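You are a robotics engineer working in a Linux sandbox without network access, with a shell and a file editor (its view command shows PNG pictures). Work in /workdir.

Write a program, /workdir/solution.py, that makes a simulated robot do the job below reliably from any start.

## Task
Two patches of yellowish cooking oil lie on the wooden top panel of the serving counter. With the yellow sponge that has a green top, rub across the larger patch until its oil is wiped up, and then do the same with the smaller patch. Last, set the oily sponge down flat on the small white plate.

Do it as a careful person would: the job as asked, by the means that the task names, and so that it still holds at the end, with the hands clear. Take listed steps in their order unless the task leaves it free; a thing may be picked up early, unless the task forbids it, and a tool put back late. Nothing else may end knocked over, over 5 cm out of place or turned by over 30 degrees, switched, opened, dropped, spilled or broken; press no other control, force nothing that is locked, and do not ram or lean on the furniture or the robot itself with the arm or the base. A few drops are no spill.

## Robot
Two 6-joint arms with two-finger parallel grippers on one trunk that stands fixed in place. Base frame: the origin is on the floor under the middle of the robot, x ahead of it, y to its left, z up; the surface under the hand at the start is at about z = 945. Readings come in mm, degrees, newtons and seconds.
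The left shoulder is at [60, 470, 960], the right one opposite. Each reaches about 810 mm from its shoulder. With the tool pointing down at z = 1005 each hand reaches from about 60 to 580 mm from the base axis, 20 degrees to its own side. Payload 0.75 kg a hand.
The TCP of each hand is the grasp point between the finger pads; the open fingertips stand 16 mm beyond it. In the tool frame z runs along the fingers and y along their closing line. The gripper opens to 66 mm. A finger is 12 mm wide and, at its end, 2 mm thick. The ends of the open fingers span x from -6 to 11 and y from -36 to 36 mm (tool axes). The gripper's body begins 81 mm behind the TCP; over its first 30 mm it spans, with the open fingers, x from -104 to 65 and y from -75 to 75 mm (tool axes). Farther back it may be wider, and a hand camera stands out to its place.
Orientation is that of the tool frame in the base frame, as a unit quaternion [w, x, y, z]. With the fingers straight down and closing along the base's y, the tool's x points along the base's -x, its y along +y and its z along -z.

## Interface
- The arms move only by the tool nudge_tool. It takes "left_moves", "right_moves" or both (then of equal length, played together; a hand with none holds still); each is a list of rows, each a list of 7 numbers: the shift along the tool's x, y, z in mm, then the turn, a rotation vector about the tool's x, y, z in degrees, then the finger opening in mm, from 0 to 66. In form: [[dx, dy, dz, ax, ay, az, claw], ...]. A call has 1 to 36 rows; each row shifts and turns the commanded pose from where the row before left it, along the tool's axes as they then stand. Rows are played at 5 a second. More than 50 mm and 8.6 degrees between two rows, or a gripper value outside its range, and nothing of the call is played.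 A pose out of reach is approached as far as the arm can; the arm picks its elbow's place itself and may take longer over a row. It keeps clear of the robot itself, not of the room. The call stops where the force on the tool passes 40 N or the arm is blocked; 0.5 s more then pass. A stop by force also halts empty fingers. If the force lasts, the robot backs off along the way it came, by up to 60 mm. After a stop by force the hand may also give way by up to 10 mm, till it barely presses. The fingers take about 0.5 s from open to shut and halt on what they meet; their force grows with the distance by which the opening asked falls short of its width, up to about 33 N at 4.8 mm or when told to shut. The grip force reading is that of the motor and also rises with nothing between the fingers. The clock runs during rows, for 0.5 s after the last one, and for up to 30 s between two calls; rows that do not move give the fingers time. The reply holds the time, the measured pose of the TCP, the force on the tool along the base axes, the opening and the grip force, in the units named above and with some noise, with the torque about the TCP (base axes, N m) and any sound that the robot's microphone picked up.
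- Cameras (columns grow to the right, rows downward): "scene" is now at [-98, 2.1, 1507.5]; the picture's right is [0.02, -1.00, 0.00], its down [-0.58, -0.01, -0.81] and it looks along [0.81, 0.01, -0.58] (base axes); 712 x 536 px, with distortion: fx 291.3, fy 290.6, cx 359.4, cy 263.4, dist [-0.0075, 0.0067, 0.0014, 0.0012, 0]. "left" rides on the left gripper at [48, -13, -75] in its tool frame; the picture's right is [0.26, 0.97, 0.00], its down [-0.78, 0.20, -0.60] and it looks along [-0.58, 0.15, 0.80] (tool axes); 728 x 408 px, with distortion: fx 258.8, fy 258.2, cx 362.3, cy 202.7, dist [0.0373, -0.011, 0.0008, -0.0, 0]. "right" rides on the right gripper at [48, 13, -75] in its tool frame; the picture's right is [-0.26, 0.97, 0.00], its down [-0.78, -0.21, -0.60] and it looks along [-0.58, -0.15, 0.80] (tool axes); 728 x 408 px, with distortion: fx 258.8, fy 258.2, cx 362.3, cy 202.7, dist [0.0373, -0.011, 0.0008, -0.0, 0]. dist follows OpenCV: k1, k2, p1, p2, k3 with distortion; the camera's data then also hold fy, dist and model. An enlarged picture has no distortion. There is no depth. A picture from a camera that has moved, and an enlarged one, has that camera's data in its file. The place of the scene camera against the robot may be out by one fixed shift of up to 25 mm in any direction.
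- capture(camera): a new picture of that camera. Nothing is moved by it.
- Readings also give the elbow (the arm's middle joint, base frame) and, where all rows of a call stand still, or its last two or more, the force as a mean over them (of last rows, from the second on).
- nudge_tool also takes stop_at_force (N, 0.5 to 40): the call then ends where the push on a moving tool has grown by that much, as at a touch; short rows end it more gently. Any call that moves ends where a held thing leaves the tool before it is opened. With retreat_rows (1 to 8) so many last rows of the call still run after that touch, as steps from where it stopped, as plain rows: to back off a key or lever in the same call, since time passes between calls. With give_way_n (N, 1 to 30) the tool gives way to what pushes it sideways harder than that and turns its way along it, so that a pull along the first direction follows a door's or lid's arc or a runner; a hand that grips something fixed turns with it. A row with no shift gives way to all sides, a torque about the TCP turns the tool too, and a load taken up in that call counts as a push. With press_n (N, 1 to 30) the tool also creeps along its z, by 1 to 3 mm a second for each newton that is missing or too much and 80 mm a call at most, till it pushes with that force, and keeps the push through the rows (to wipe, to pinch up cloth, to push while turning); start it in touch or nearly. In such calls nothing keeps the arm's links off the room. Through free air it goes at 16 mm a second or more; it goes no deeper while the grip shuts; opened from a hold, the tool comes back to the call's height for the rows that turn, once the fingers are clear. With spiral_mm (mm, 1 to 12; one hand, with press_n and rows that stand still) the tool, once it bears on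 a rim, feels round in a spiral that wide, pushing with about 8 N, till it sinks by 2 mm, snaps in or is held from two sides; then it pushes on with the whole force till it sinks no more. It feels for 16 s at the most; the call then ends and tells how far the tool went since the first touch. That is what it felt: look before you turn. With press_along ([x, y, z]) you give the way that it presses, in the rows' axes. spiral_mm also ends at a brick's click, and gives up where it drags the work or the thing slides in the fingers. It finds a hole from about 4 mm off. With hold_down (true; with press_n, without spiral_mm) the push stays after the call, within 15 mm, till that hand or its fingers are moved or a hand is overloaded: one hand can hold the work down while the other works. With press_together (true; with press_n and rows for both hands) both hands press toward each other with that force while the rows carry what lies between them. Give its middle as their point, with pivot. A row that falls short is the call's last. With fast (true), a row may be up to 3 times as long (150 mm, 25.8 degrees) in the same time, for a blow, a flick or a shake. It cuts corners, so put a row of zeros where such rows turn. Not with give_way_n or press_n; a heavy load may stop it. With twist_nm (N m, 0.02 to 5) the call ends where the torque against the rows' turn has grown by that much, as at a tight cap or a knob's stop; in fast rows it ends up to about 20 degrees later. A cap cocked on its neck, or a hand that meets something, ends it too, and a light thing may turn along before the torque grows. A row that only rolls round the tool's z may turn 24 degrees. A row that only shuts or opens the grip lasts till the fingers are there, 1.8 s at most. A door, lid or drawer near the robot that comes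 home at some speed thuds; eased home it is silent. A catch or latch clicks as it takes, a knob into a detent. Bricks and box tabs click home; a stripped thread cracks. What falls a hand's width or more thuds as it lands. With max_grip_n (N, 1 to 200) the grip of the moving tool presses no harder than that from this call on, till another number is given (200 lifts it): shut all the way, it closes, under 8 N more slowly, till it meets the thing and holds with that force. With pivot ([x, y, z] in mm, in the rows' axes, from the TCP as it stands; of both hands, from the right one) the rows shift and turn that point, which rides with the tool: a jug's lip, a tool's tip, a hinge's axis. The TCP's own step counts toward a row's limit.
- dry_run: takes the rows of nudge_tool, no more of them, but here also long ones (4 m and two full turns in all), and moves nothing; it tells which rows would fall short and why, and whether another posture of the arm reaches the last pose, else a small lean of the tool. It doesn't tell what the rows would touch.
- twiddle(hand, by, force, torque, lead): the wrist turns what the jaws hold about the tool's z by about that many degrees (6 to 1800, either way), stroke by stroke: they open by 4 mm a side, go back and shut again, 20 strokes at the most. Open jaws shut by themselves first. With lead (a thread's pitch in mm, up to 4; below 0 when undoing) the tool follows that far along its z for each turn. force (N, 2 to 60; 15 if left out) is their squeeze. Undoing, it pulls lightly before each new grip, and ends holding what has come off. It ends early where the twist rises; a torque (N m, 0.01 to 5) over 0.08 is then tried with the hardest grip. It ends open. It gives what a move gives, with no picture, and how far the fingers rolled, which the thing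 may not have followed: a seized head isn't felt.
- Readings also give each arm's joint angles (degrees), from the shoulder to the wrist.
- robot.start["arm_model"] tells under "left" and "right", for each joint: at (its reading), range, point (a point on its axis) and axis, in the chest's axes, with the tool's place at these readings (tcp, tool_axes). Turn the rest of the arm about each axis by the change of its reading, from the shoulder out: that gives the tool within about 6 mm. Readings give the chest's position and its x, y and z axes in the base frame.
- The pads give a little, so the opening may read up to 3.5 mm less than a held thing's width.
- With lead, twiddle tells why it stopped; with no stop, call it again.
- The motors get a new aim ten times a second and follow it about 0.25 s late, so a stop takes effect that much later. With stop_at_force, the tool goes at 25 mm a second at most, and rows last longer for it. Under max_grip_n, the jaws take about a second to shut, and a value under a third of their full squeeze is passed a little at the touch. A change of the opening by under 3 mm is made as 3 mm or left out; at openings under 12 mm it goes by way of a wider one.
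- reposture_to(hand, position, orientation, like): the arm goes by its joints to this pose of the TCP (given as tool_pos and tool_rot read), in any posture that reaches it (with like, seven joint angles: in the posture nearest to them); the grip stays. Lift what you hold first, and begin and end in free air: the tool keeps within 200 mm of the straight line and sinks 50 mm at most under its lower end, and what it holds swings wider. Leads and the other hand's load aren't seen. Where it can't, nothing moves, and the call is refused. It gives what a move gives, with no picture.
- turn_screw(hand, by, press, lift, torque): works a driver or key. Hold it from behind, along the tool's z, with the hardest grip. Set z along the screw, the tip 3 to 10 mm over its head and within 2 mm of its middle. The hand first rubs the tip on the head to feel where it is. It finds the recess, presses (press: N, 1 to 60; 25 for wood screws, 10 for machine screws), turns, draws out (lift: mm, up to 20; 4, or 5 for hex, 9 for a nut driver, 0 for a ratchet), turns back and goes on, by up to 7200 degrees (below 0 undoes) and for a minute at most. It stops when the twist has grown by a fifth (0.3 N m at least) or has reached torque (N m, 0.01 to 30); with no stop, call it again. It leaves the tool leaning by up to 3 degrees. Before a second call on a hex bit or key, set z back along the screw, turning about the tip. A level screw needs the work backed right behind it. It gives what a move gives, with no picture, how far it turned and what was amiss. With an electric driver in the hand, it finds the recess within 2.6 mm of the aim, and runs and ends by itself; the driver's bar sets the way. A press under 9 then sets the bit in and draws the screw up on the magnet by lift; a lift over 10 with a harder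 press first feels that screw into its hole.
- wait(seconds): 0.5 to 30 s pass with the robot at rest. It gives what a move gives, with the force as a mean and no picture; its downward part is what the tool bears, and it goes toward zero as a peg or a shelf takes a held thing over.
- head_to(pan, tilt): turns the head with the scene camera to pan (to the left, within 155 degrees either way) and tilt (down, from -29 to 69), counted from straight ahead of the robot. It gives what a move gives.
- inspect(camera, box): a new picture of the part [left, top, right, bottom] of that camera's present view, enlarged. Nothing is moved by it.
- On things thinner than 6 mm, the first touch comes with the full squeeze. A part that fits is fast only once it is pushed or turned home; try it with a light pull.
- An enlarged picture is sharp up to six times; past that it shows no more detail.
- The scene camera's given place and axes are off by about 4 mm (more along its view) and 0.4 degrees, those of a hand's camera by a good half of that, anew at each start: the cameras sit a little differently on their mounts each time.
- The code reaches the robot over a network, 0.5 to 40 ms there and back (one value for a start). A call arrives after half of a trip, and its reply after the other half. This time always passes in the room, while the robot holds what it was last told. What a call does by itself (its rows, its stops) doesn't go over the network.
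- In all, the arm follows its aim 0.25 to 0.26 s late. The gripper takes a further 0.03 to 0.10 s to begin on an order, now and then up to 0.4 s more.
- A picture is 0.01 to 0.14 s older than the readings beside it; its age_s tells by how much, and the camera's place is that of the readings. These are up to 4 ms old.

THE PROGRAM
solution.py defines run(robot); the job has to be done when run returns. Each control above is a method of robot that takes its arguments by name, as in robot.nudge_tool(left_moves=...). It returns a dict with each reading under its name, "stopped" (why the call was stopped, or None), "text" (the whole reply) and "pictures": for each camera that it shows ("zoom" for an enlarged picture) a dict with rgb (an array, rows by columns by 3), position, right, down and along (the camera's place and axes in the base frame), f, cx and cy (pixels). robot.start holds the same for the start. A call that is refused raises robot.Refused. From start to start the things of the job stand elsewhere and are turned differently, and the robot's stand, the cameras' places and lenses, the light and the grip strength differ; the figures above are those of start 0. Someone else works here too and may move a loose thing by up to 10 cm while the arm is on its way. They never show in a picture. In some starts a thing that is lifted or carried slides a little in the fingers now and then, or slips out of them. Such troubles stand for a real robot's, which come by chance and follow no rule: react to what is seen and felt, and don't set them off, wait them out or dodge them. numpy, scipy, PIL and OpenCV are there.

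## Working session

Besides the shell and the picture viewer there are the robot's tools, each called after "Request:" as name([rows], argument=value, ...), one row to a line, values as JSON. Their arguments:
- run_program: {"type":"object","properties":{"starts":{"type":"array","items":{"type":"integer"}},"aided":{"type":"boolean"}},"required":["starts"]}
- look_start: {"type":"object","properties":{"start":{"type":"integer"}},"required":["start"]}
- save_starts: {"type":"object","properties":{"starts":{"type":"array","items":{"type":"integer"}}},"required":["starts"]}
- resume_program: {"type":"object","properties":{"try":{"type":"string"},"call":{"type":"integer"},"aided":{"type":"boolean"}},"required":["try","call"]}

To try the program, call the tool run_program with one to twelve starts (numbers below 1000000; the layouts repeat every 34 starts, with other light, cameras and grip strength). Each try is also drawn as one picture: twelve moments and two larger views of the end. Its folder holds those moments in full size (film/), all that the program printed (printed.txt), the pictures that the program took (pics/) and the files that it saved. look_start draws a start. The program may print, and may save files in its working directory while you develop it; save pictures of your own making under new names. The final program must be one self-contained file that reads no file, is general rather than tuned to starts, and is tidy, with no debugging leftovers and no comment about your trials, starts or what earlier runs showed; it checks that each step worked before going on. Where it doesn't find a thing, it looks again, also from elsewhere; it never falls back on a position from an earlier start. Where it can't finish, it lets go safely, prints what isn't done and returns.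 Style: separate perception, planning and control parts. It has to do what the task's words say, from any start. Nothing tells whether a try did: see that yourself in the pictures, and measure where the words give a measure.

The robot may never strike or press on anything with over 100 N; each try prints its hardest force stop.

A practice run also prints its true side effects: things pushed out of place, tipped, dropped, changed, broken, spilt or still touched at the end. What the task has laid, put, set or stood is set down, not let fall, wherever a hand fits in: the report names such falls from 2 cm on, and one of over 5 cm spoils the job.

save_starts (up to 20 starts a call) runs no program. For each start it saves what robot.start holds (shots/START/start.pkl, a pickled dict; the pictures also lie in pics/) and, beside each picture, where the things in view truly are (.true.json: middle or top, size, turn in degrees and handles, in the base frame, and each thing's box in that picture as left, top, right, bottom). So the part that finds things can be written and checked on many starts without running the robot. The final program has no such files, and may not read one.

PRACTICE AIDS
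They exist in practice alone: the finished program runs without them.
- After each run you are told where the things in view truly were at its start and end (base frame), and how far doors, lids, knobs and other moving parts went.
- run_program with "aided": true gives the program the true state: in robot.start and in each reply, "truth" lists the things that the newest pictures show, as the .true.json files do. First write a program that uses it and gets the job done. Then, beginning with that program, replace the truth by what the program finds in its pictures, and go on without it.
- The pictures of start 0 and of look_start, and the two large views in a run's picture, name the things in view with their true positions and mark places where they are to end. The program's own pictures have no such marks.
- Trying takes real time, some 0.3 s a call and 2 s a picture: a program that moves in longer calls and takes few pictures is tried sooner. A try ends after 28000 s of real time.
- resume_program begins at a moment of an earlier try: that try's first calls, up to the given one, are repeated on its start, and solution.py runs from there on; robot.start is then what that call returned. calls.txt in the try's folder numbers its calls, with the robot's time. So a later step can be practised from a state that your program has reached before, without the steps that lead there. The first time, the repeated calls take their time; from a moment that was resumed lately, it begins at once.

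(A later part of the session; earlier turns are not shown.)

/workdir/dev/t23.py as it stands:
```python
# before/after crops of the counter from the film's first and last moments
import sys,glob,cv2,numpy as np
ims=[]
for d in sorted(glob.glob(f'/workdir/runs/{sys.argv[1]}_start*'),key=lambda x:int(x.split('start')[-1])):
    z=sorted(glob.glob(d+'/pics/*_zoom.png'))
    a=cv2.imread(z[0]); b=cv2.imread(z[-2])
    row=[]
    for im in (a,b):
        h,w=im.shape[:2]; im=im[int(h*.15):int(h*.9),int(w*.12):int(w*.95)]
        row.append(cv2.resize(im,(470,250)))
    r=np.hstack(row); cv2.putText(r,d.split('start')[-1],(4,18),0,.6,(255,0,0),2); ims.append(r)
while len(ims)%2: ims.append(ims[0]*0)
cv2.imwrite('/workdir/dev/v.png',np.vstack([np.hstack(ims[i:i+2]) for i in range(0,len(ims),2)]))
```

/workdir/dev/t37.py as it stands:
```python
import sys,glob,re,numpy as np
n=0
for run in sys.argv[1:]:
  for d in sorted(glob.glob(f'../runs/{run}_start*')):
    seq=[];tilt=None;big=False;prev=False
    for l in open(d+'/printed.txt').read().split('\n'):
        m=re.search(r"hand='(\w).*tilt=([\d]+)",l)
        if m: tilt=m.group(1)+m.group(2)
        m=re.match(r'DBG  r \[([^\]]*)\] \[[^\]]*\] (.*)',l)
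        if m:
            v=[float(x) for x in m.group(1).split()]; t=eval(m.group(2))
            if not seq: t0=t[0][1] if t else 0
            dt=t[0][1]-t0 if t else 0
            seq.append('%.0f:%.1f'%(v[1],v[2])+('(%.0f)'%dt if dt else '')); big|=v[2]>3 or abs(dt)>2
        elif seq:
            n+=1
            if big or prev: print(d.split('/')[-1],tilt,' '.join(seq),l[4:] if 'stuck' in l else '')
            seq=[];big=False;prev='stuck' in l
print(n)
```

Request:
run_program(starts=[205,208,211,212,213,214,218,234,230,219,227,236])

```text
start 205: the program ran to its end; ended at 257 s after 215 calls; force stops 0; side effects: none; picture: runs/031_start205/film.png
truly, at the start (base frame, mm): sponge middle [394.0, 71.0, 961.0]; small tea plate middle [513.0, -249.0, 955.0], turned 110.0 degrees; nail brush middle [500.0, -450.0, 962.0], turned -90.0 degrees
truly, at the end (base frame, mm): sponge middle [516.0, -246.0, 967.0]; small tea plate middle [513.0, -249.0, 955.0], turned 110.0 degrees; nail brush middle [500.0, -450.0, 962.0], turned -90.0 degrees

start 208: the program ran to its end; ended at 241 s after 199 calls; force stops 0; side effects: none; picture: runs/031_start208/film.png
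truly, at the start (base frame, mm): sponge middle [460.0, -29.0, 961.0]; small tea plate middle [556.0, -229.0, 955.0], turned -112.0 degrees; nail brush middle [500.0, -500.0, 962.0], turned -90.0 degrees
truly, at the end (base frame, mm): sponge middle [556.0, -230.0, 967.0]; small tea plate middle [556.0, -229.0, 955.0], turned -112.0 degrees; nail brush middle [500.0, -500.0, 962.0], turned -90.0 degrees

start 211: the program ran to its end; ended at 269 s after 209 calls; force stops 0; side effects: none; picture: runs/031_start211/film.png
truly, at the start (base frame, mm): sponge middle [479.0, 190.0, 961.0]; small tea plate middle [604.0, 16.0, 955.0], turned 16.0 degrees; nail brush middle [550.0, -350.0, 962.0], turned -90.0 degrees
truly, at the end (base frame, mm): sponge middle [604.0, 15.0, 967.0]; small tea plate middle [604.0, 16.0, 955.0], turned 16.0 degrees; nail brush middle [550.0, -350.0, 962.0], turned -90.0 degrees

start 212: the program ran to its end; ended at 210 s after 153 calls; force stops 0; side effects: none; picture: runs/031_start212/film.png
truly, at the start (base frame, mm): sponge middle [381.0, -58.0, 961.0]; small tea plate middle [606.0, -241.0, 955.0], turned 128.0 degrees; nail brush middle [500.0, -500.0, 962.0], turned -90.0 degrees
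truly, at the end (base frame, mm): sponge middle [614.0, -248.0, 968.0]; small tea plate middle [606.0, -241.0, 955.0], turned 128.0 degrees; nail brush middle [500.0, -500.0, 962.0], turned -90.0 degrees

start 213: the program ran to its end; ended at 203 s after 154 calls; force stops 0; side effects: none; picture: runs/031_start213/film.png
truly, at the start (base frame, mm): sponge middle [405.0, -24.0, 961.0]; small tea plate middle [592.0, -245.0, 955.0], turned -163.0 degrees; nail brush middle [550.0, -500.0, 962.0], turned -90.0 degrees
truly, at the end (base frame, mm): sponge middle [596.0, -251.0, 967.0]; small tea plate middle [592.0, -245.0, 955.0], turned -163.0 degrees; nail brush middle [550.0, -500.0, 962.0], turned -90.0 degrees

start 214: the program ran to its end; ended at 226 s after 163 calls; force stops 0; side effects: none; picture: runs/031_start214/film.png
truly, at the start (base frame, mm): sponge middle [394.0, -26.0, 961.0]; small tea plate middle [571.0, -264.0, 955.0], turned -73.0 degrees; nail brush middle [500.0, -500.0, 962.0], turned -90.0 degrees
truly, at the end (base frame, mm): sponge middle [574.0, -269.0, 967.0]; small tea plate middle [571.0, -264.0, 955.0], turned -73.0 degrees; nail brush middle [500.0, -500.0, 962.0], turned -90.0 degrees

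start 218: the program ran to its end; ended at 281 s after 241 calls; force stops 0; side effects: none; picture: runs/031_start218/film.png
truly, at the start (base frame, mm): sponge middle [388.0, 164.0, 961.0]; small tea plate middle [556.0, 15.0, 955.0], turned 88.0 degrees; nail brush middle [500.0, -400.0, 962.0], turned -90.0 degrees
truly, at the end (base frame, mm): sponge middle [556.0, 18.0, 967.0]; small tea plate middle [556.0, 15.0, 955.0], turned 88.0 degrees; nail brush middle [500.0, -400.0, 962.0], turned -90.0 degrees

start 234: the program ran to its end; ended at 265 s after 213 calls; force stops 0; side effects: none; picture: runs/031_start234/film.png
truly, at the start (base frame, mm): sponge middle [380.0, 30.0, 961.0]; small tea plate middle [530.0, -169.0, 955.0], turned 152.0 degrees; nail brush middle [500.0, -400.0, 962.0], turned -90.0 degrees
truly, at the end (base frame, mm): sponge middle [532.0, -170.0, 967.0]; small tea plate middle [530.0, -169.0, 955.0], turned 152.0 degrees; nail brush middle [500.0, -400.0, 962.0], turned -90.0 degrees

start 230: the program ran to its end; ended at 218 s after 159 calls; force stops 0; side effects: none; picture: runs/031_start230/film.png
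truly, at the start (base frame, mm): sponge middle [504.0, 268.0, 961.0]; small tea plate middle [701.0, 130.0, 955.0], turned 162.0 degrees; nail brush middle [650.0, -250.0, 962.0], turned -90.0 degrees
truly, at the end (base frame, mm): sponge middle [694.0, 129.0, 967.0]; small tea plate middle [701.0, 130.0, 955.0], turned 162.0 degrees

start 219: the program ran to its end; ended at 216 s after 149 calls; force stops 1, the hardest at 40 N; side effects: none; picture: runs/031_start219/film.png
truly, at the start (base frame, mm): sponge middle [469.0, 272.0, 961.0]; small tea plate middle [644.0, -23.0, 955.0], turned -88.0 degrees; nail brush middle [650.0, -250.0, 962.0], turned -90.0 degrees
truly, at the end (base frame, mm): sponge middle [642.0, -27.0, 967.0]; small tea plate middle [644.0, -23.0, 955.0], turned -88.0 degrees

start 227: the program ran to its end; ended at 293 s after 254 calls; force stops 0; side effects: none; picture: runs/031_start227/film.png
truly, at the start (base frame, mm): sponge middle [556.0, 53.0, 961.0]; small tea plate middle [702.0, -114.0, 955.0], turned 171.0 degrees; nail brush middle [600.0, -400.0, 962.0], turned -90.0 degrees
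truly, at the end (base frame, mm): sponge middle [701.0, -117.0, 967.0]; small tea plate middle [702.0, -114.0, 955.0], turned 171.0 degrees; nail brush middle [600.0, -400.0, 962.0], turned -90.0 degrees

start 236: the program ran to its end; ended at 217 s after 151 calls; force stops 0; side effects: none; picture: runs/031_start236/film.png
truly, at the start (base frame, mm): sponge middle [503.0, 188.0, 961.0]; small tea plate middle [714.0, 130.0, 955.0], turned -125.0 degrees; nail brush middle [650.0, -250.0, 962.0], turned -90.0 degrees
truly, at the end (base frame, mm): sponge middle [714.0, 126.0, 967.0]; small tea plate middle [714.0, 130.0, 955.0], turned -124.0 degrees
```

```bash
cd /workdir/dev; python3 s2.py 031; python3 t37.py 031; python3 t23.py 031
```

```text
start205 l38R e8 r7 r30 e7 plate doubt None ~ ~ ~ left [0, 0] OK ~ ~ ~ left [0, 0] OK held [5. 3.8 0. ] [0. 0. 6.] r7 final 3 1.0 OK | h (-13, 0) gap (33.4, 33.9)
start208 l38R e4 r8 r30 e4 ~ ~ ~ left [0, 0] OK plate doubt None ~ ~ ~ left [0, 0] OK held [-4.8 5.6 0. ] [0. 0. 6.] r7 final 2 1.0 OK | h (2, 4) gap (31.8, 33.5)
start211 l50 l30R e6 r7 r45 e5 ~ ~ ~ left [0, 0] OK ~ ~ ~ left [0, 0] OK held [1.6 1.4 0. ] [-2.2 -2. 6. ] r5 final 1 0.4 OK | h (-17, 0) gap (33.0, 34.7)
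start212 r30 e5 ~ ~ ~ left [0, 0] OK plate doubt None ~ ~ ~ left [0, 0] OK held [-7.3 8.1 0. ] [0. 0. 6.] held [1.4 1.1 0. ] [0. 0. 6.] r6 final 10 1.1 OK | h (0, 2) gap (33.5, 33.9)
start213 r30 e5 plate doubt None ~ ~ ~ left [0, 0] OK ~ ~ ~ left [0, 0] OK held [-2. 11.5 0. ] [0. 0. 6.] held [-0.5 1.8 0. ] [0. 0. 6.] r5 final 6 1.1 OK | h (0, 1) gap (33.4, 33.4)
start214 r30 e7 ~ ~ ~ left [0, 0] OK plate doubt None ~ ~ ~ left [0, 0] OK held [6.7 6.4 0. ] [0. 0. 6.] held [-0. -1.4 0. ] [0. 0. 6.] r6 final 5 1.0 OK | h (-8, -4) gap (31.8, 32.2)
start218 l30R stuck False e14 r13 r38 e3 ~ ~ ~ left [0, 0] OK ~ ~ ~ left [0, 0] OK held [0.9 3.6 0. ] [-1.4 -1.4 6. ] r4 final 3 0.9 OK | h (0, 2) gap (30.7, 31.9)
start219 l50 e7 ~ ~ ~ left [0, 0] OK ~ ~ ~ left [0, 0] OK held [ 2.7 -9.9 0. ] [-6. 5.3 6. ] <<trying again: stopped in row 2 (left hand): the force on the tool passed its limit at 40 N (the readings are from after the stop); the commanded pose >> final 5 0.8 OK | h (-6, -3) gap (37.2, 37.6)
start227 l50R e13 r11 r30 r45 e7 ~ ~ ~ left [0, 0] OK plate doubt None ~ ~ ~ left [0, 48] left [0, 0] OK held [1.6 0.2 0. ] [-2.6 -1.5 6. ] r6 final 3 0.6 OK | h (-5, 13) gap (34.7, 35.4)
start230 l50 e4 ~ ~ ~ left [0, 0] OK ~ ~ ~ left [0, 0] OK held [ 2. -14.6 0. ] [0. 0. 6.] held [-3.9 -2.4 0. ] [0. 0. 6.] r6 final 8 0.5 OK | h (6, 8) gap (35.0, 35.0)
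start234 l30R e5 r7 r30 e7 plate doubt None ~ ~ ~ left [0, 0] OK ~ ~ ~ left [0, 0] OK held [4. 1. 0.] [0. 0. 6.] r7 final 1 0.6 OK | h (-4, 0) gap (31.9, 32.3)
start236 l45 e5 ~ ~ ~ left [0, 0] OK plate doubt None ~ ~ ~ left [0, 0] OK held [ 2.3 -7.8 0. ] [-3.6 1.8 6. ] r5 final 4 0.6 OK | h (-5, -2) gap (34.2, 34.4)
031_start218 l30 -7:0.0 -1:0.0 -1:5.2 stuck False
031_start218 l30 -4:0.0 -2:2.1 5:0.1 11:0.4 
21
```

View /workdir/dev/v.png

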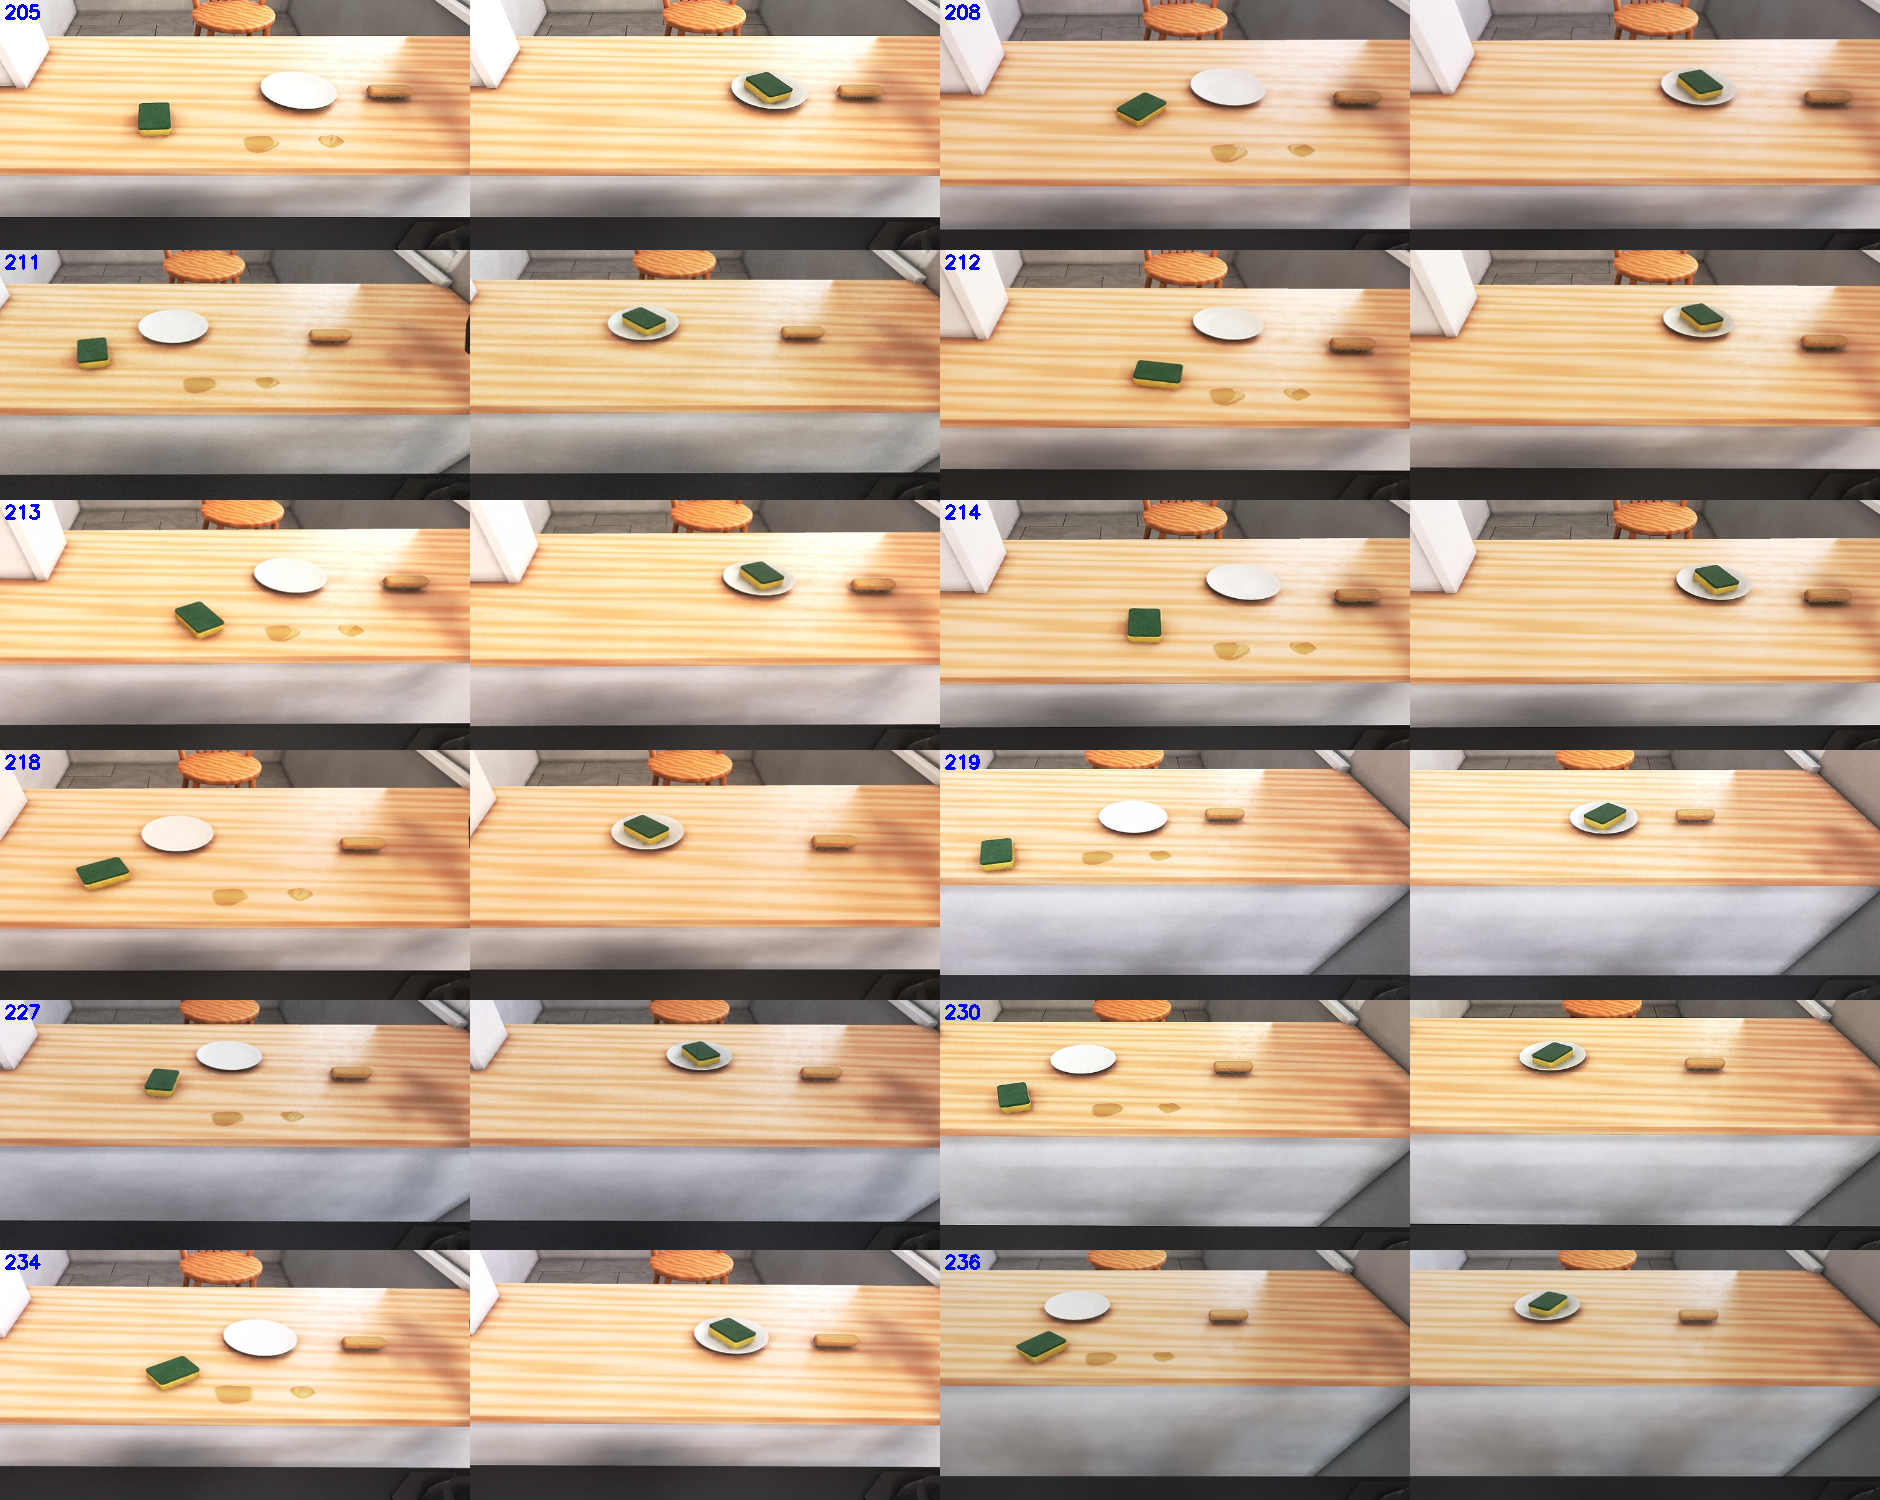

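```bash
cd /workdir && wc -l parts/*.py solution.py && cat runs/031_start219/printed.txt | tail -60
```

```text
   138 parts/1_geometry.py
   346 parts/2_perception.py
   284 parts/3_planning.py
   709 parts/4_control.py
  1477 solution.py
  2954 total
DBG gauge [13.9 -8.8  4. ] [ 1.1 -1.8 -2.4] 2
DBG plan Pick(grip=Grip(hand='left', tilt=50.0), heading=np.float64(12.778266969405962), for_relay=False) [457.  273.8 946. ] 12.8 [633.9 -18.2 946. ]
DBG  h 46.0 [-0.7 42.9] [0.2 0.2 0.3]
DBG  h 37.0 [-0.5 37.5] [ 0.1 -0.1  0.2]
DBG  h 30.0 [-1.  31.9] [-0.  -0.2 -0.4]
DBG  e [-1.1 32. ] [0.  0.1 0. ] 0.5
DBG  e [-0.4 31.8] [ 0.   0.  -0.1] 0.6
DBG  e [ 0.4 29.5] [-0.   0.  -0.1] 0.6
DBG  e [ 0.5 26.9] [-0.   0.  -0.1] 0.6
DBG  e [-0.1 23.4] [ 0.   0.1 -0.2] 0.7
DBG  e [ 0.2 21. ] [ 0.1  0.  -0.1] 0.7
DBG  e [-0.4 17.1] [ 0.  -0.  -0.1] 0.8
DBG  d [0.2 8.2] [-0.1 -0.2 -0.2] 0.6
DBG  d [-2.8 -1.4] [-0.3  1.8 -1.6] 0.4
DBG 29.5 closed [456.  261.3 971.3] F [0.7, -2.9, 4.8] gap 43.7 el 116.9 []
DBG 32.1 lifted [ 453.9  263.7 1006.4] F [6.5, -5.0, -4.4] gap 37.2 el 117.1 []
DBG 35.6 carried [ 491.2   94.  1015.7] F [-12.5, 9.7, -0.2] gap 37.2 el 97.6 []
DBG 45.7 touch -2.6 off [ 5.2 -2.5 -2.6] [501.3  89.5 968.8] F [2.6, -1.4, 9.6] gap 37.2 el 98.1 []
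DBG 54.1 swept 578 97 [ -3.1 -10.2  -5. ] [493.2  81.9 966.4] F [-6.4, -0.4, 5.0] gap 37.2 el 98.4 []
DBG 58.1 carried [ 502.1   82.6 1022.2] F [-13.8, 9.5, -3.2] gap 37.2 el 93.6 []
DBG 68.2 touch -3.4 off [ 5.4 -1.5 -3.4] [513.2  79.5 968. ] F [2.0, -2.7, 8.5] gap 37.2 el 93.8 []
DBG 76.7 swept 594 99 [-2.1 -8.7 -5.3] [506.   72.3 966.1] F [-7.1, 3.7, 3.8] gap 37.2 el 93.8 []
DBG 80.7 carried [ 484.2  102.6 1009.2] F [13.1, -13.2, -0.9] gap 37.2 el 101.0 []
DBG 90.8 touch -3.1 off [ 1.   0.  -3.1] [485.5 102.7 968.3] F [1.0, -2.1, 8.8] gap 37.2 el 102.9 []
DBG 99.5 swept 562 96 [-5.2 -6.4 -5.4] [479.5  96.5 966. ] F [-1.5, -4.4, 5.6] gap 37.2 el 103.3 []
DBG high carry
DBG 104.7 carried [ 578.    39.3 1046.6] F [-18.5, 14.3, -6.4] gap 37.2 el 64.9 []
DBG aside [126. -13.   0.]
DBG left [0, 0]
done: wipe up the larger patch
DBG high carry
DBG 109.7 carried [ 487.7  -67.6 1039. ] F [-14.7, 20.4, -5.2] gap 37.2 el 60.1 []
DBG 120.1 touch -5.3 off [ 2.9 -2.9 -5.3] [491.2 -73.4 966.1] F [5.2, -6.4, 9.2] gap 37.2 el 61.8 []
DBG 128.6 swept 690 62 [ -6.5 -10.7  -6.3] [481.9 -81.2 965.1] F [-9.3, 7.0, 2.9] gap 37.2 el 61.9 []
DBG 132.8 carried [ 496.2  -79.1 1032.1] F [-17.9, 22.0, -6.5] gap 37.2 el 53.0 []
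DBG 143.2 touch -5.7 off [ 2.6 -0.7 -5.7] [501.6 -83.3 965.7] F [5.0, -6.1, 8.4] gap 37.6 el 55.1 []
DBG 151.7 swept 706 64 [-14.3 -12.7  -8.3] [485.1 -95.2 963.1] F [4.4, -15.5, 8.6] gap 37.6 el 55.4 []
DBG 155.9 carried [ 478.4  -56.9 1005.9] F [17.2, -20.7, 0.9] gap 37.2 el 66.9 []
DBG 168.5 touch -4.9 off [ 2.8 -3.1 -4.9] [481.3 -60.6 966.5] F [0.5, -0.9, 8.2] gap 37.2 el 69.2 []
DBG 177.0 swept 674 62 [-5.2 -8.7 -8. ] [473.5 -66.1 963.4] F [-7.2, 5.8, 5.2] gap 37.2 el 69.7 []
DBG high carry
DBG 182.2 carried [ 549.     2.5 1049.1] F [-17.7, 16.7, -5.8] gap 37.2 el 63.5 []
DBG aside [86. 84.  0.]
DBG left [0, 0]
done: wipe up the smaller patch
DBG lean 50.0 56.0
DBG high carry
DBG 184.9 carried [ 623.7  -21.7 1032.4] F [-26.8, 23.0, -7.3] gap 37.2 el 31.2 []
DBG check [-0.3  0.   0. ]
DBG 195.2 touch -6.3 off [ 2.1 -1.3 -6.3] [627.2 -24.1 971.1] F [15.8, -13.0, 8.0] gap 37.6 el 35.9 []
DBG check [0.5 1.4 0. ]
DBG held [ 2.7 -9.9  0. ] [-6.   5.3  6. ]
DBG  r [  0.  -25.9   0. ] [624.8 -23.  973.6] []
DBG  r [  0.  -22.    1.4] [624.6 -23.1 978.9] []
DBG  r [  0.  -19.7   2.2] [623.7 -22.4 982. ] []
DBG  r [ 0.  -4.4  0. ] [623.6 -22.4 991.7] []
trying again: stopped in row 2 (left hand): the force on the tool passed its limit at 40 N (the readings are from after the stop); the commanded pose is now the measured one
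DBG final 4.663536756799926 0.75848508263706 [-3.  -3.6  6.5]
done: set the sponge down on the plate
DBG                                                                                                                                                                                                                                                                                                                                                                                                                                                                                                                                                                                                                                                                                                                                                                                                                                                                                                                                                                                                                                                                                                                                                                                                                                                                                                                                                                                                                                                                                                                                                                                                                                                                                                                                                                                                                                                                                                                                                                                                                                                                                                                                                                                                                                                                                                                                                                                        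                                                                                                                                                                                                                                                                                                                                                                                                                                                                                                                                                                                                                                                                                                                                
```

```bash
cd /workdir && cat parts/4_control.py | sed -n 1,420p
```

```text
# ---------------------------------------------------------------------------------------
# Control
# ---------------------------------------------------------------------------------------

OPEN, SHUT = 66.0, 0.0
GRIP_FORCE, RUB_FORCE, TOUCH_FORCE = 11.0, 4.0, 3.0
CENTRED = 0.8
HELD_GAPS = (18.0, 59.0)
MAX_ROWS = 36
STROKES_PER_LANE = 6


class Setback(Exception):
    """A step went wrong, and can be tried again from a fresh look."""


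class GiveUp(Exception):
    """The job can't be finished."""


class Arm:
    """Moves one arm and knows how it holds the sponge."""

    def __init__(self, robot, hand):
        self.robot, self.hand = robot, hand
        self.reach = Reach(robot.start["arm_model"][hand], np.array(robot.start["chest position"]))
        self.opening = OPEN
        self.grip = self.hold = self.lean = None
        self.read(robot.start)
        view = View(robot.start["pictures"][hand])
        self.given_mount = self.pose.inverse() @ view.pose
        self.mounts = []
        self.learn_mount(view)

    def read(self, reply):
        w, x, y, z = reply[self.hand + "_tool_rot"]
        self.pose = Pose(np.array(reply[self.hand + "_tool_pos"]),
                         Rotation.from_quat([x, y, z, w]).as_matrix())
        self.gap = reply[self.hand + "_finger_gap"]
        self.reply = reply

    def learn_mount(self, view):
        mount = camera_on_tool(view, self.pose)
        if mount is not None:
            self.mounts.append(mount.position)

    def look(self, tips_are_free=False):
        """A picture from the hand camera, placed where the fingertips show it to be."""
        view = View(self.robot.capture(camera=self.hand)["pictures"][self.hand])
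        self.pose = view.pose @ self.given_mount.inverse()
        if tips_are_free:
            self.learn_mount(view)
        if self.mounts:
            view.pose = self.pose @ Pose(np.median(self.mounts, 0), self.given_mount.axes)
        return view

    def play(self, rows, **options):
        """Play rows of (shift, turn); raises a Setback on a stop or when the sponge is gone."""
        rows = [[*map(float, row), self.opening] for row in rows]
        for first in range(0, len(rows), MAX_ROWS):
            reply = self.robot.nudge_tool(
                **{self.hand + "_moves": rows[first:first + MAX_ROWS]}, **options)
            self.read(reply)
            if self.grip and self.gap < HELD_GAPS[0]:
                self.grip = None
                raise Setback("the sponge slipped out of the fingers")
            if reply["stopped"]:
                raise Setback(reply["stopped"])

    def follow(self, poses, step):
        """Go through the poses, in rows no longer than the step."""
        rows, last = [], self.pose
        for pose in poses:
            shift, spin = pose.position - last.position, last.turn_to(pose)
            count = int(max(np.linalg.norm(shift) / step, np.linalg.norm(spin) / 6.0)) + 1
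            for k in range(count):
                axes = last.axes @ turn(spin * k / count)
                rows.append(np.r_[axes.T @ shift, spin] / count)
            last = pose
        self.play(rows + [np.zeros(6)])

    def move(self, target, tolerance, step=30.0):
        """Go to the target, and correct the soft joints' error until the tool is this near it."""
        for _ in range(4):
            self.follow([target], step)
            if np.linalg.norm(target.position - self.pose.position) < tolerance:
                return

    def hoist(self, rise):
        """Raise the tool by the shoulder alone.

        The tool neither strays sideways nor, with the shoulder's slack taken up, dips afterwards.
        """
        goal = self.pose.position[2] + rise
        for _ in range(12):
            left = goal - self.pose.position[2]
            if left < 1.5:
                return
            self.follow([self.reach.raised(self.pose, max(left + 1.0, 5.0))], 12.0)

    def press_down(self, force):
        """Creep down until the sponge bears on what lies under it."""
        for _ in range(5):
            height = self.pose.position[2]
            self.play(np.zeros((10, 6)), press_n=force,
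                      press_along=[float(v) for v in -self.pose.axes[2]])
            if height - self.pose.position[2] < 1.5:
                return

    def unload(self):
        """Take the pressure off: raise the aim until the tool just begins to follow."""
        height = self.pose.position[2]
        for _ in range(10):
            self.follow([self.pose.shifted(3.5 * UP)], 8.0)
            if self.pose.position[2] > height + 2.0:
                return

    def open(self):
        self.grip, self.opening = None, OPEN
        self.play(np.zeros((3, 6)))

    def shut(self):
        self.opening = SHUT
        self.play(np.zeros((6, 6)), max_grip_n=GRIP_FORCE)
        if not HELD_GAPS[0] < self.gap < HELD_GAPS[1]:
            raise Setback("the fingers did not close on the sponge")

    def track(self, sponge, tips_are_free=False):
        """Find the sponge near its last pose; gives its pose and how deep it is dented.

        If it doesn't show clearly, its last pose stands and the dent counts as endless.
        """
        view = self.look(tips_are_free)
        outline = green_outline(view)
        seen = fit_sponge(view, outline, sponge, 3.0, 1.5)
        if seen is None:
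            print("DBG lost")
            return sponge, np.inf
        return seen, dent_depth(view, seen, outline)

    def step_by(self, sponge, shift, axes=None):
        """Shift the tool along the sponge's length, across it and up; turn it to given axes."""
        position = self.pose.position + turn(sponge.heading * UP) @ shift
        self.follow([Pose(position, self.pose.axes if axes is None else axes)], 8.0)

    def step_to(self, sponge, grip, height):
        """Go to the grip's pose at this height on the sponge."""
        wanted = grip.pose(height)
        self.step_by(sponge, wanted.position - (sponge.inverse() @ self.pose).position,
                     sponge.axes @ wanted.axes)

    def edge_along(self, sponge, grip, rise, tolerance):
        """Centre the open fingers on the sponge and, if they are centred, rise or sink a little."""
        aside, _ = grip.offset(sponge, self.pose)
        if abs(aside) > tolerance:
            self.step_by(sponge, [0.0, -aside - 0.6 * np.sign(aside), 0.0])
        else:
            self.step_by(sponge, grip.pose(rise).position - grip.pose().position - [0, aside, 0])

    def straddle(self, sponge, grip):
        """Lower the open fingers round the sponge, which only just fits; gives its last pose."""
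        for _ in range(4):
            for height in (46.0, 37.0, 30.0):
                self.step_to(sponge, grip, height)
                before, (sponge, dent) = sponge, self.track(sponge, tips_are_free=height > 35.0)
                if np.isinf(dent) or np.linalg.norm(sponge.position - before.position) > 20.0:
                    raise Setback("the sponge did not stay where it was")
                print("DBG  h", height, np.round(grip.offset(sponge, self.pose), 1), (sponge @ grip.pose()).turn_to(self.pose).round(1))
            inside = self.enter(sponge, grip)
            if inside is not None:
                break
            self.get_clear(sponge)
        else:
            raise Setback("a finger keeps catching on the sponge")
        for _ in range(6):
            aside, height = grip.offset(inside, self.pose)
            if height < 2.0:
                return inside
            drop = grip.pose(max(height - 10.0, 0.0)).position - grip.pose(height).position
            self.step_by(inside, drop - [0.0, aside, 0.0])
            inside, dent = self.track(inside)
            print("DBG  d", np.round(grip.offset(inside, self.pose), 1), sponge.turn_to(inside).round(1), round(dent, 1))
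            if abs(sponge.turn_to(inside)[0]) > 5.0:
                break
        self.get_clear(inside)
        raise Setback("the fingers did not get down round the sponge")

    def enter(self, sponge, grip):
        """Ease the fingertips past the sponge's top; gives its pose, or None if one catches."""
        seen = sponge
        for _ in range(20):
            _, height = grip.offset(seen, self.pose)
            self.edge_along(seen, grip, -3.0 if height < 30.0 else -5.0, CENTRED)
            seen, dent = self.track(seen)
            aside, height = grip.offset(seen, self.pose)
            print("DBG  e", np.round((aside, height), 1), sponge.turn_to(seen).round(1), round(dent, 1))
            if height < TOP_HEIGHT and (dent > 2.2 or abs(sponge.turn_to(seen)[0]) > 1.3):
                return None
            if height < TOP_HEIGHT - 5.0 and abs(aside) < 2 * CENTRED:
                return seen
        return None

    def draw_out(self, sponge, resting):
        """Raise the open fingers until their tips show above the sponge.

        If it comes along instead, gives the last poses of tool and sponge at which it was resting
        with the tips well down its sides.
        """
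        lowest = np.inf
        for _ in range(16):
            view = self.look()
            sponge = fit_sponge(view, green_outline(view), sponge, 3.0, 1.5, np.inf) or sponge
            clearance = tip_clearances(sponge, self.pose).min()
            top = self.pose.position[2] - clearance
            lowest = min(lowest, top)
            print("DBG  r", np.round((0, clearance, top - lowest), 1), self.pose.position.round(1), [(t["centre"], t["top_z"]) for t in self.reply.get("truth", []) if t["name"] == "sponge"])
            if clearance > 6.0:
                break
            if top > lowest + 5.0:
                return resting
            if top < lowest + 1.5 and clearance < -9.0:
                resting = self.pose, sponge
            self.hoist(4.0)
        return None

    def get_clear(self, sponge):
        """Get the open fingers off the sponge. If it clings to them, lower it again and, if
        they have not yet left its sides, seat it anew."""
        resting = self.pose, sponge
        for _ in range(10):
            resting = self.draw_out(sponge, resting)
            if resting is None:
                return
            tool, sponge = resting
            beside = tip_clearances(sponge, self.pose).max() < -6.0
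            print("DBG stuck", beside)
            self.move(tool, 2.5, step=8.0)
            if beside:
                self.shut()
                self.press_down(TOUCH_FORCE)
                self.unload()
                self.open()
        raise Setback("the sponge clings to the open fingers")

    def release(self):
        self.unload()
        self.open()
        self.get_clear(self.pose @ self.hold.inverse())

    def close_on(self, sponge, grip):
        """Take hold of the sponge, whose pose is given as the arm reads it."""
        self.shut()
        hold = sponge.inverse() @ self.pose
        hold = hold.turned(-hold.heading * UP, hold.position)
        self.grip, self.hold = grip, Pose(hold.position * [1, 0, 1], hold.axes)
        outward = bearing(sponge.position - self.reach.shoulder)
        self.lean = turn(-outward * UP) @ sponge.axes @ turn((outward - sponge.heading) * UP)

    @property
    def sponge_point(self):
        """Where the held sponge is on the map."""
        return (self.pose @ self.hold.inverse()).position - self.reach.shift

    def holding_at(self, point, heading):
        """The tool's pose that has the held sponge level at a point of the map."""
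        outward = self.reach.outward(point)
        axes = turn(outward * UP) @ self.lean @ turn((heading - outward) * UP)
        return Pose(point + self.reach.shift, axes) @ self.hold

    def lean_to(self, tilt):
        """Lean the fingers further. The sponge tips half way back as it is set down."""
        self.hold = self.hold.turned([0.0, self.grip.tilt - tilt, 0.0], self.hold.position)
        self.grip = Grip(self.hand, tilt)

    def lift(self, z):
        """Raise the held sponge, to at least the height z of the map."""
        self.hoist(max(z - self.sponge_point[2], 3.0))

    def carry(self, point, heading, z):
        """Lift the sponge to the height z and take it to above a point of the map."""
        start, start_heading = np.r_[self.sponge_point[:2], point[2]], self.pose.heading
        self.lift(z)
        shares = np.linspace(0.0, 1.0, 3 + int(abs(heading - start_heading) / 30.0))[1:]
        poses = [self.holding_at(start + share * (point - start),
                                 start_heading + share * (heading - start_heading))
                 for share in shares]
        self.follow([self.reach.raised(pose, z - point[2]) for pose in poses], 25.0)
        dbg(self, "carried")

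    def touch_down(self, point, heading, force):
        """Lower the held sponge from above onto the point; gives how high above it it stops."""
        for height in (22.0, 10.0):
            self.follow([self.reach.raised(self.holding_at(point, heading), height)], 10.0)
        self.press_down(force)
        return self.sponge_point[2] - point[2]

    def sweep(self, angles):
        """Swing about the shoulder to each of these headings in turn."""
        now = self.reach.outward(self.sponge_point)
        path = np.concatenate([np.linspace(a, b, 7)[1:] for a, b in zip([now, *angles], angles)])
        self.follow([self.pose.turned((angle - now) * UP, self.reach.shoulder) for angle in path],
                    25.0)

    def park(self):
        """Take the empty hand up and to its own side, clear of the counter and the view."""
        if self.opening != OPEN:
            self.open()
        self.hoist(COUNTER_Z + 110.0 - self.pose.position[2])
        rest = Pose(self.reach.shoulder + [230.0, 0.0, 190.0], turn([0.0, 180.0, 0.0]))
        if np.linalg.norm(rest.position - self.pose.position) > 30.0:
            self.move(rest, 25.0)


class Head:
    """Finds the things of the job with the head camera. Its sightings make up the map."""

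    AIMS = ((0.0, 48.0), (-15.0, 55.0), (15.0, 42.0), (0.0, 36.0))

    def __init__(self, robot):
        self.robot = robot
        self.area = Area(np.array([180.0, -520.0]), np.array([860.0, 420.0]), COUNTER_Z)
        self.aim = self.whole = None

    @property
    def eye(self):
        return self.whole.pose.position

    def turn_to(self, aim):
        if aim != self.aim:
            self.robot.head_to(pan=aim[0], tilt=aim[1])
            self.robot.wait(seconds=0.5)
            self.aim = aim
            self.whole = View(self.robot.capture(camera="scene")["pictures"]["scene"])

    def zoom(self, area):
        """An enlarged picture of the area."""
        pixels = self.whole.project(area.corners)
        size = self.whole.size
        middle = np.clip((pixels.min(0) + pixels.max(0)) / 2, size / 12, size - size / 12)
        half = np.maximum(np.ptp(pixels, axis=0) / 2, size / 12)
        box = np.r_[np.maximum(middle - half, 0), np.minimum(middle + half, size)]
        reply = self.robot.inspect(camera="scene", box=[int(edge) for edge in box])
        return View(reply["pictures"]["zoom"])

    def search(self, what, find):
        """What find gives, with the head turned to other angles if need be."""
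        for aim in (self.aim or self.AIMS[0], *self.AIMS[1:], self.AIMS[0]):
            self.turn_to(aim)
            found = find()
            if found is not None:
                return found
        raise GiveUp(f"could not find {what}")

    def plate_near(self, point, reach):
        """The plate's middle and apparent radius if it shows within reach of the point."""
        area = Area.around(np.r_[point[:2], self.area.z], PLATE_RADIUS + 25.0 + reach)
        return find_plate(self.zoom(area), area)

    def plate(self):
        """The plate's middle and apparent radius."""
        def find():
            rough = find_plate(self.zoom(self.area), self.area)
            return rough and self.plate_near(rough[0], 10.0)
        return self.search("the plate", find)

    def measure_level(self):
        """Set the counter's height on the map so that the plate has its true size."""
        _, radius = self.plate()
        drop = self.eye[2] - self.area.z - PLATE_RIM
        self.area.z += float(np.clip(drop * (1 - PLATE_RADIUS / radius), -35.0, 35.0))

    def patches(self):
        def find():
            patches = find_oil(self.zoom(self.area), self.area)
            return patches if len(patches) == 2 else None
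        return self.search("both patches of oil", find)

    def leftovers(self, patch, others):
        area = Area.around(patch.centre, np.array([90.0, 170.0]))
        return find_leftovers(self.zoom(area), area, patch, others)

    def sponge(self, plate):
        """The sponge's pose, on the counter or on the plate."""
        def find():
            rough = spot_sponge(self.zoom(self.area), self.area.z)
            if rough is None:
                return None
            close = self.zoom(Area.around(rough.position, 110.0))
            from_plate = np.linalg.norm(rough.position - plate)
            z = self.area.z + PLATE_FLOOR * (from_plate < PLATE_RADIUS - 15.0)
            tilt_slack = 10.0 if from_plate < PLATE_RADIUS + SPONGE_LENGTH / 2 else 0.01
            guess = spot_sponge(close, z)
            fitted = guess and fit_sponge(close, green_outline(close), guess, 20.0, tilt_slack)
            return fitted and come_to_rest(close, fitted, z)
        return self.search("the sponge", find)

    def held_sponge(self, guess):
        return fit_held_sponge(self.zoom(Area.around(guess.position, 110.0)), guess)

    def free_counter(self, sponge, plate):
        return FreeCounter(*find_free_counter(self.zoom(self.area), self.area, sponge, plate))


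class Job:
    """The steps of the job, each checked before the next."""

    def __init__(self, robot):
        self.robot = robot
        self.head = Head(robot)
        self.arms = {hand: Arm(robot, hand) for hand in HANDS}
        self.reaches = {hand: arm.reach for hand, arm in self.arms.items()}
        self.gauged = set()
        self.relay_cost = 0.9
        self.patches, self.plate, self.free = [], None, None
        self.to_do = ["wipe up the larger patch", "wipe up the smaller patch",
                      "set the sponge down on the plate"]

    @property
    def holder(self):
        return next((arm for arm in self.arms.values() if arm.grip), None)
```

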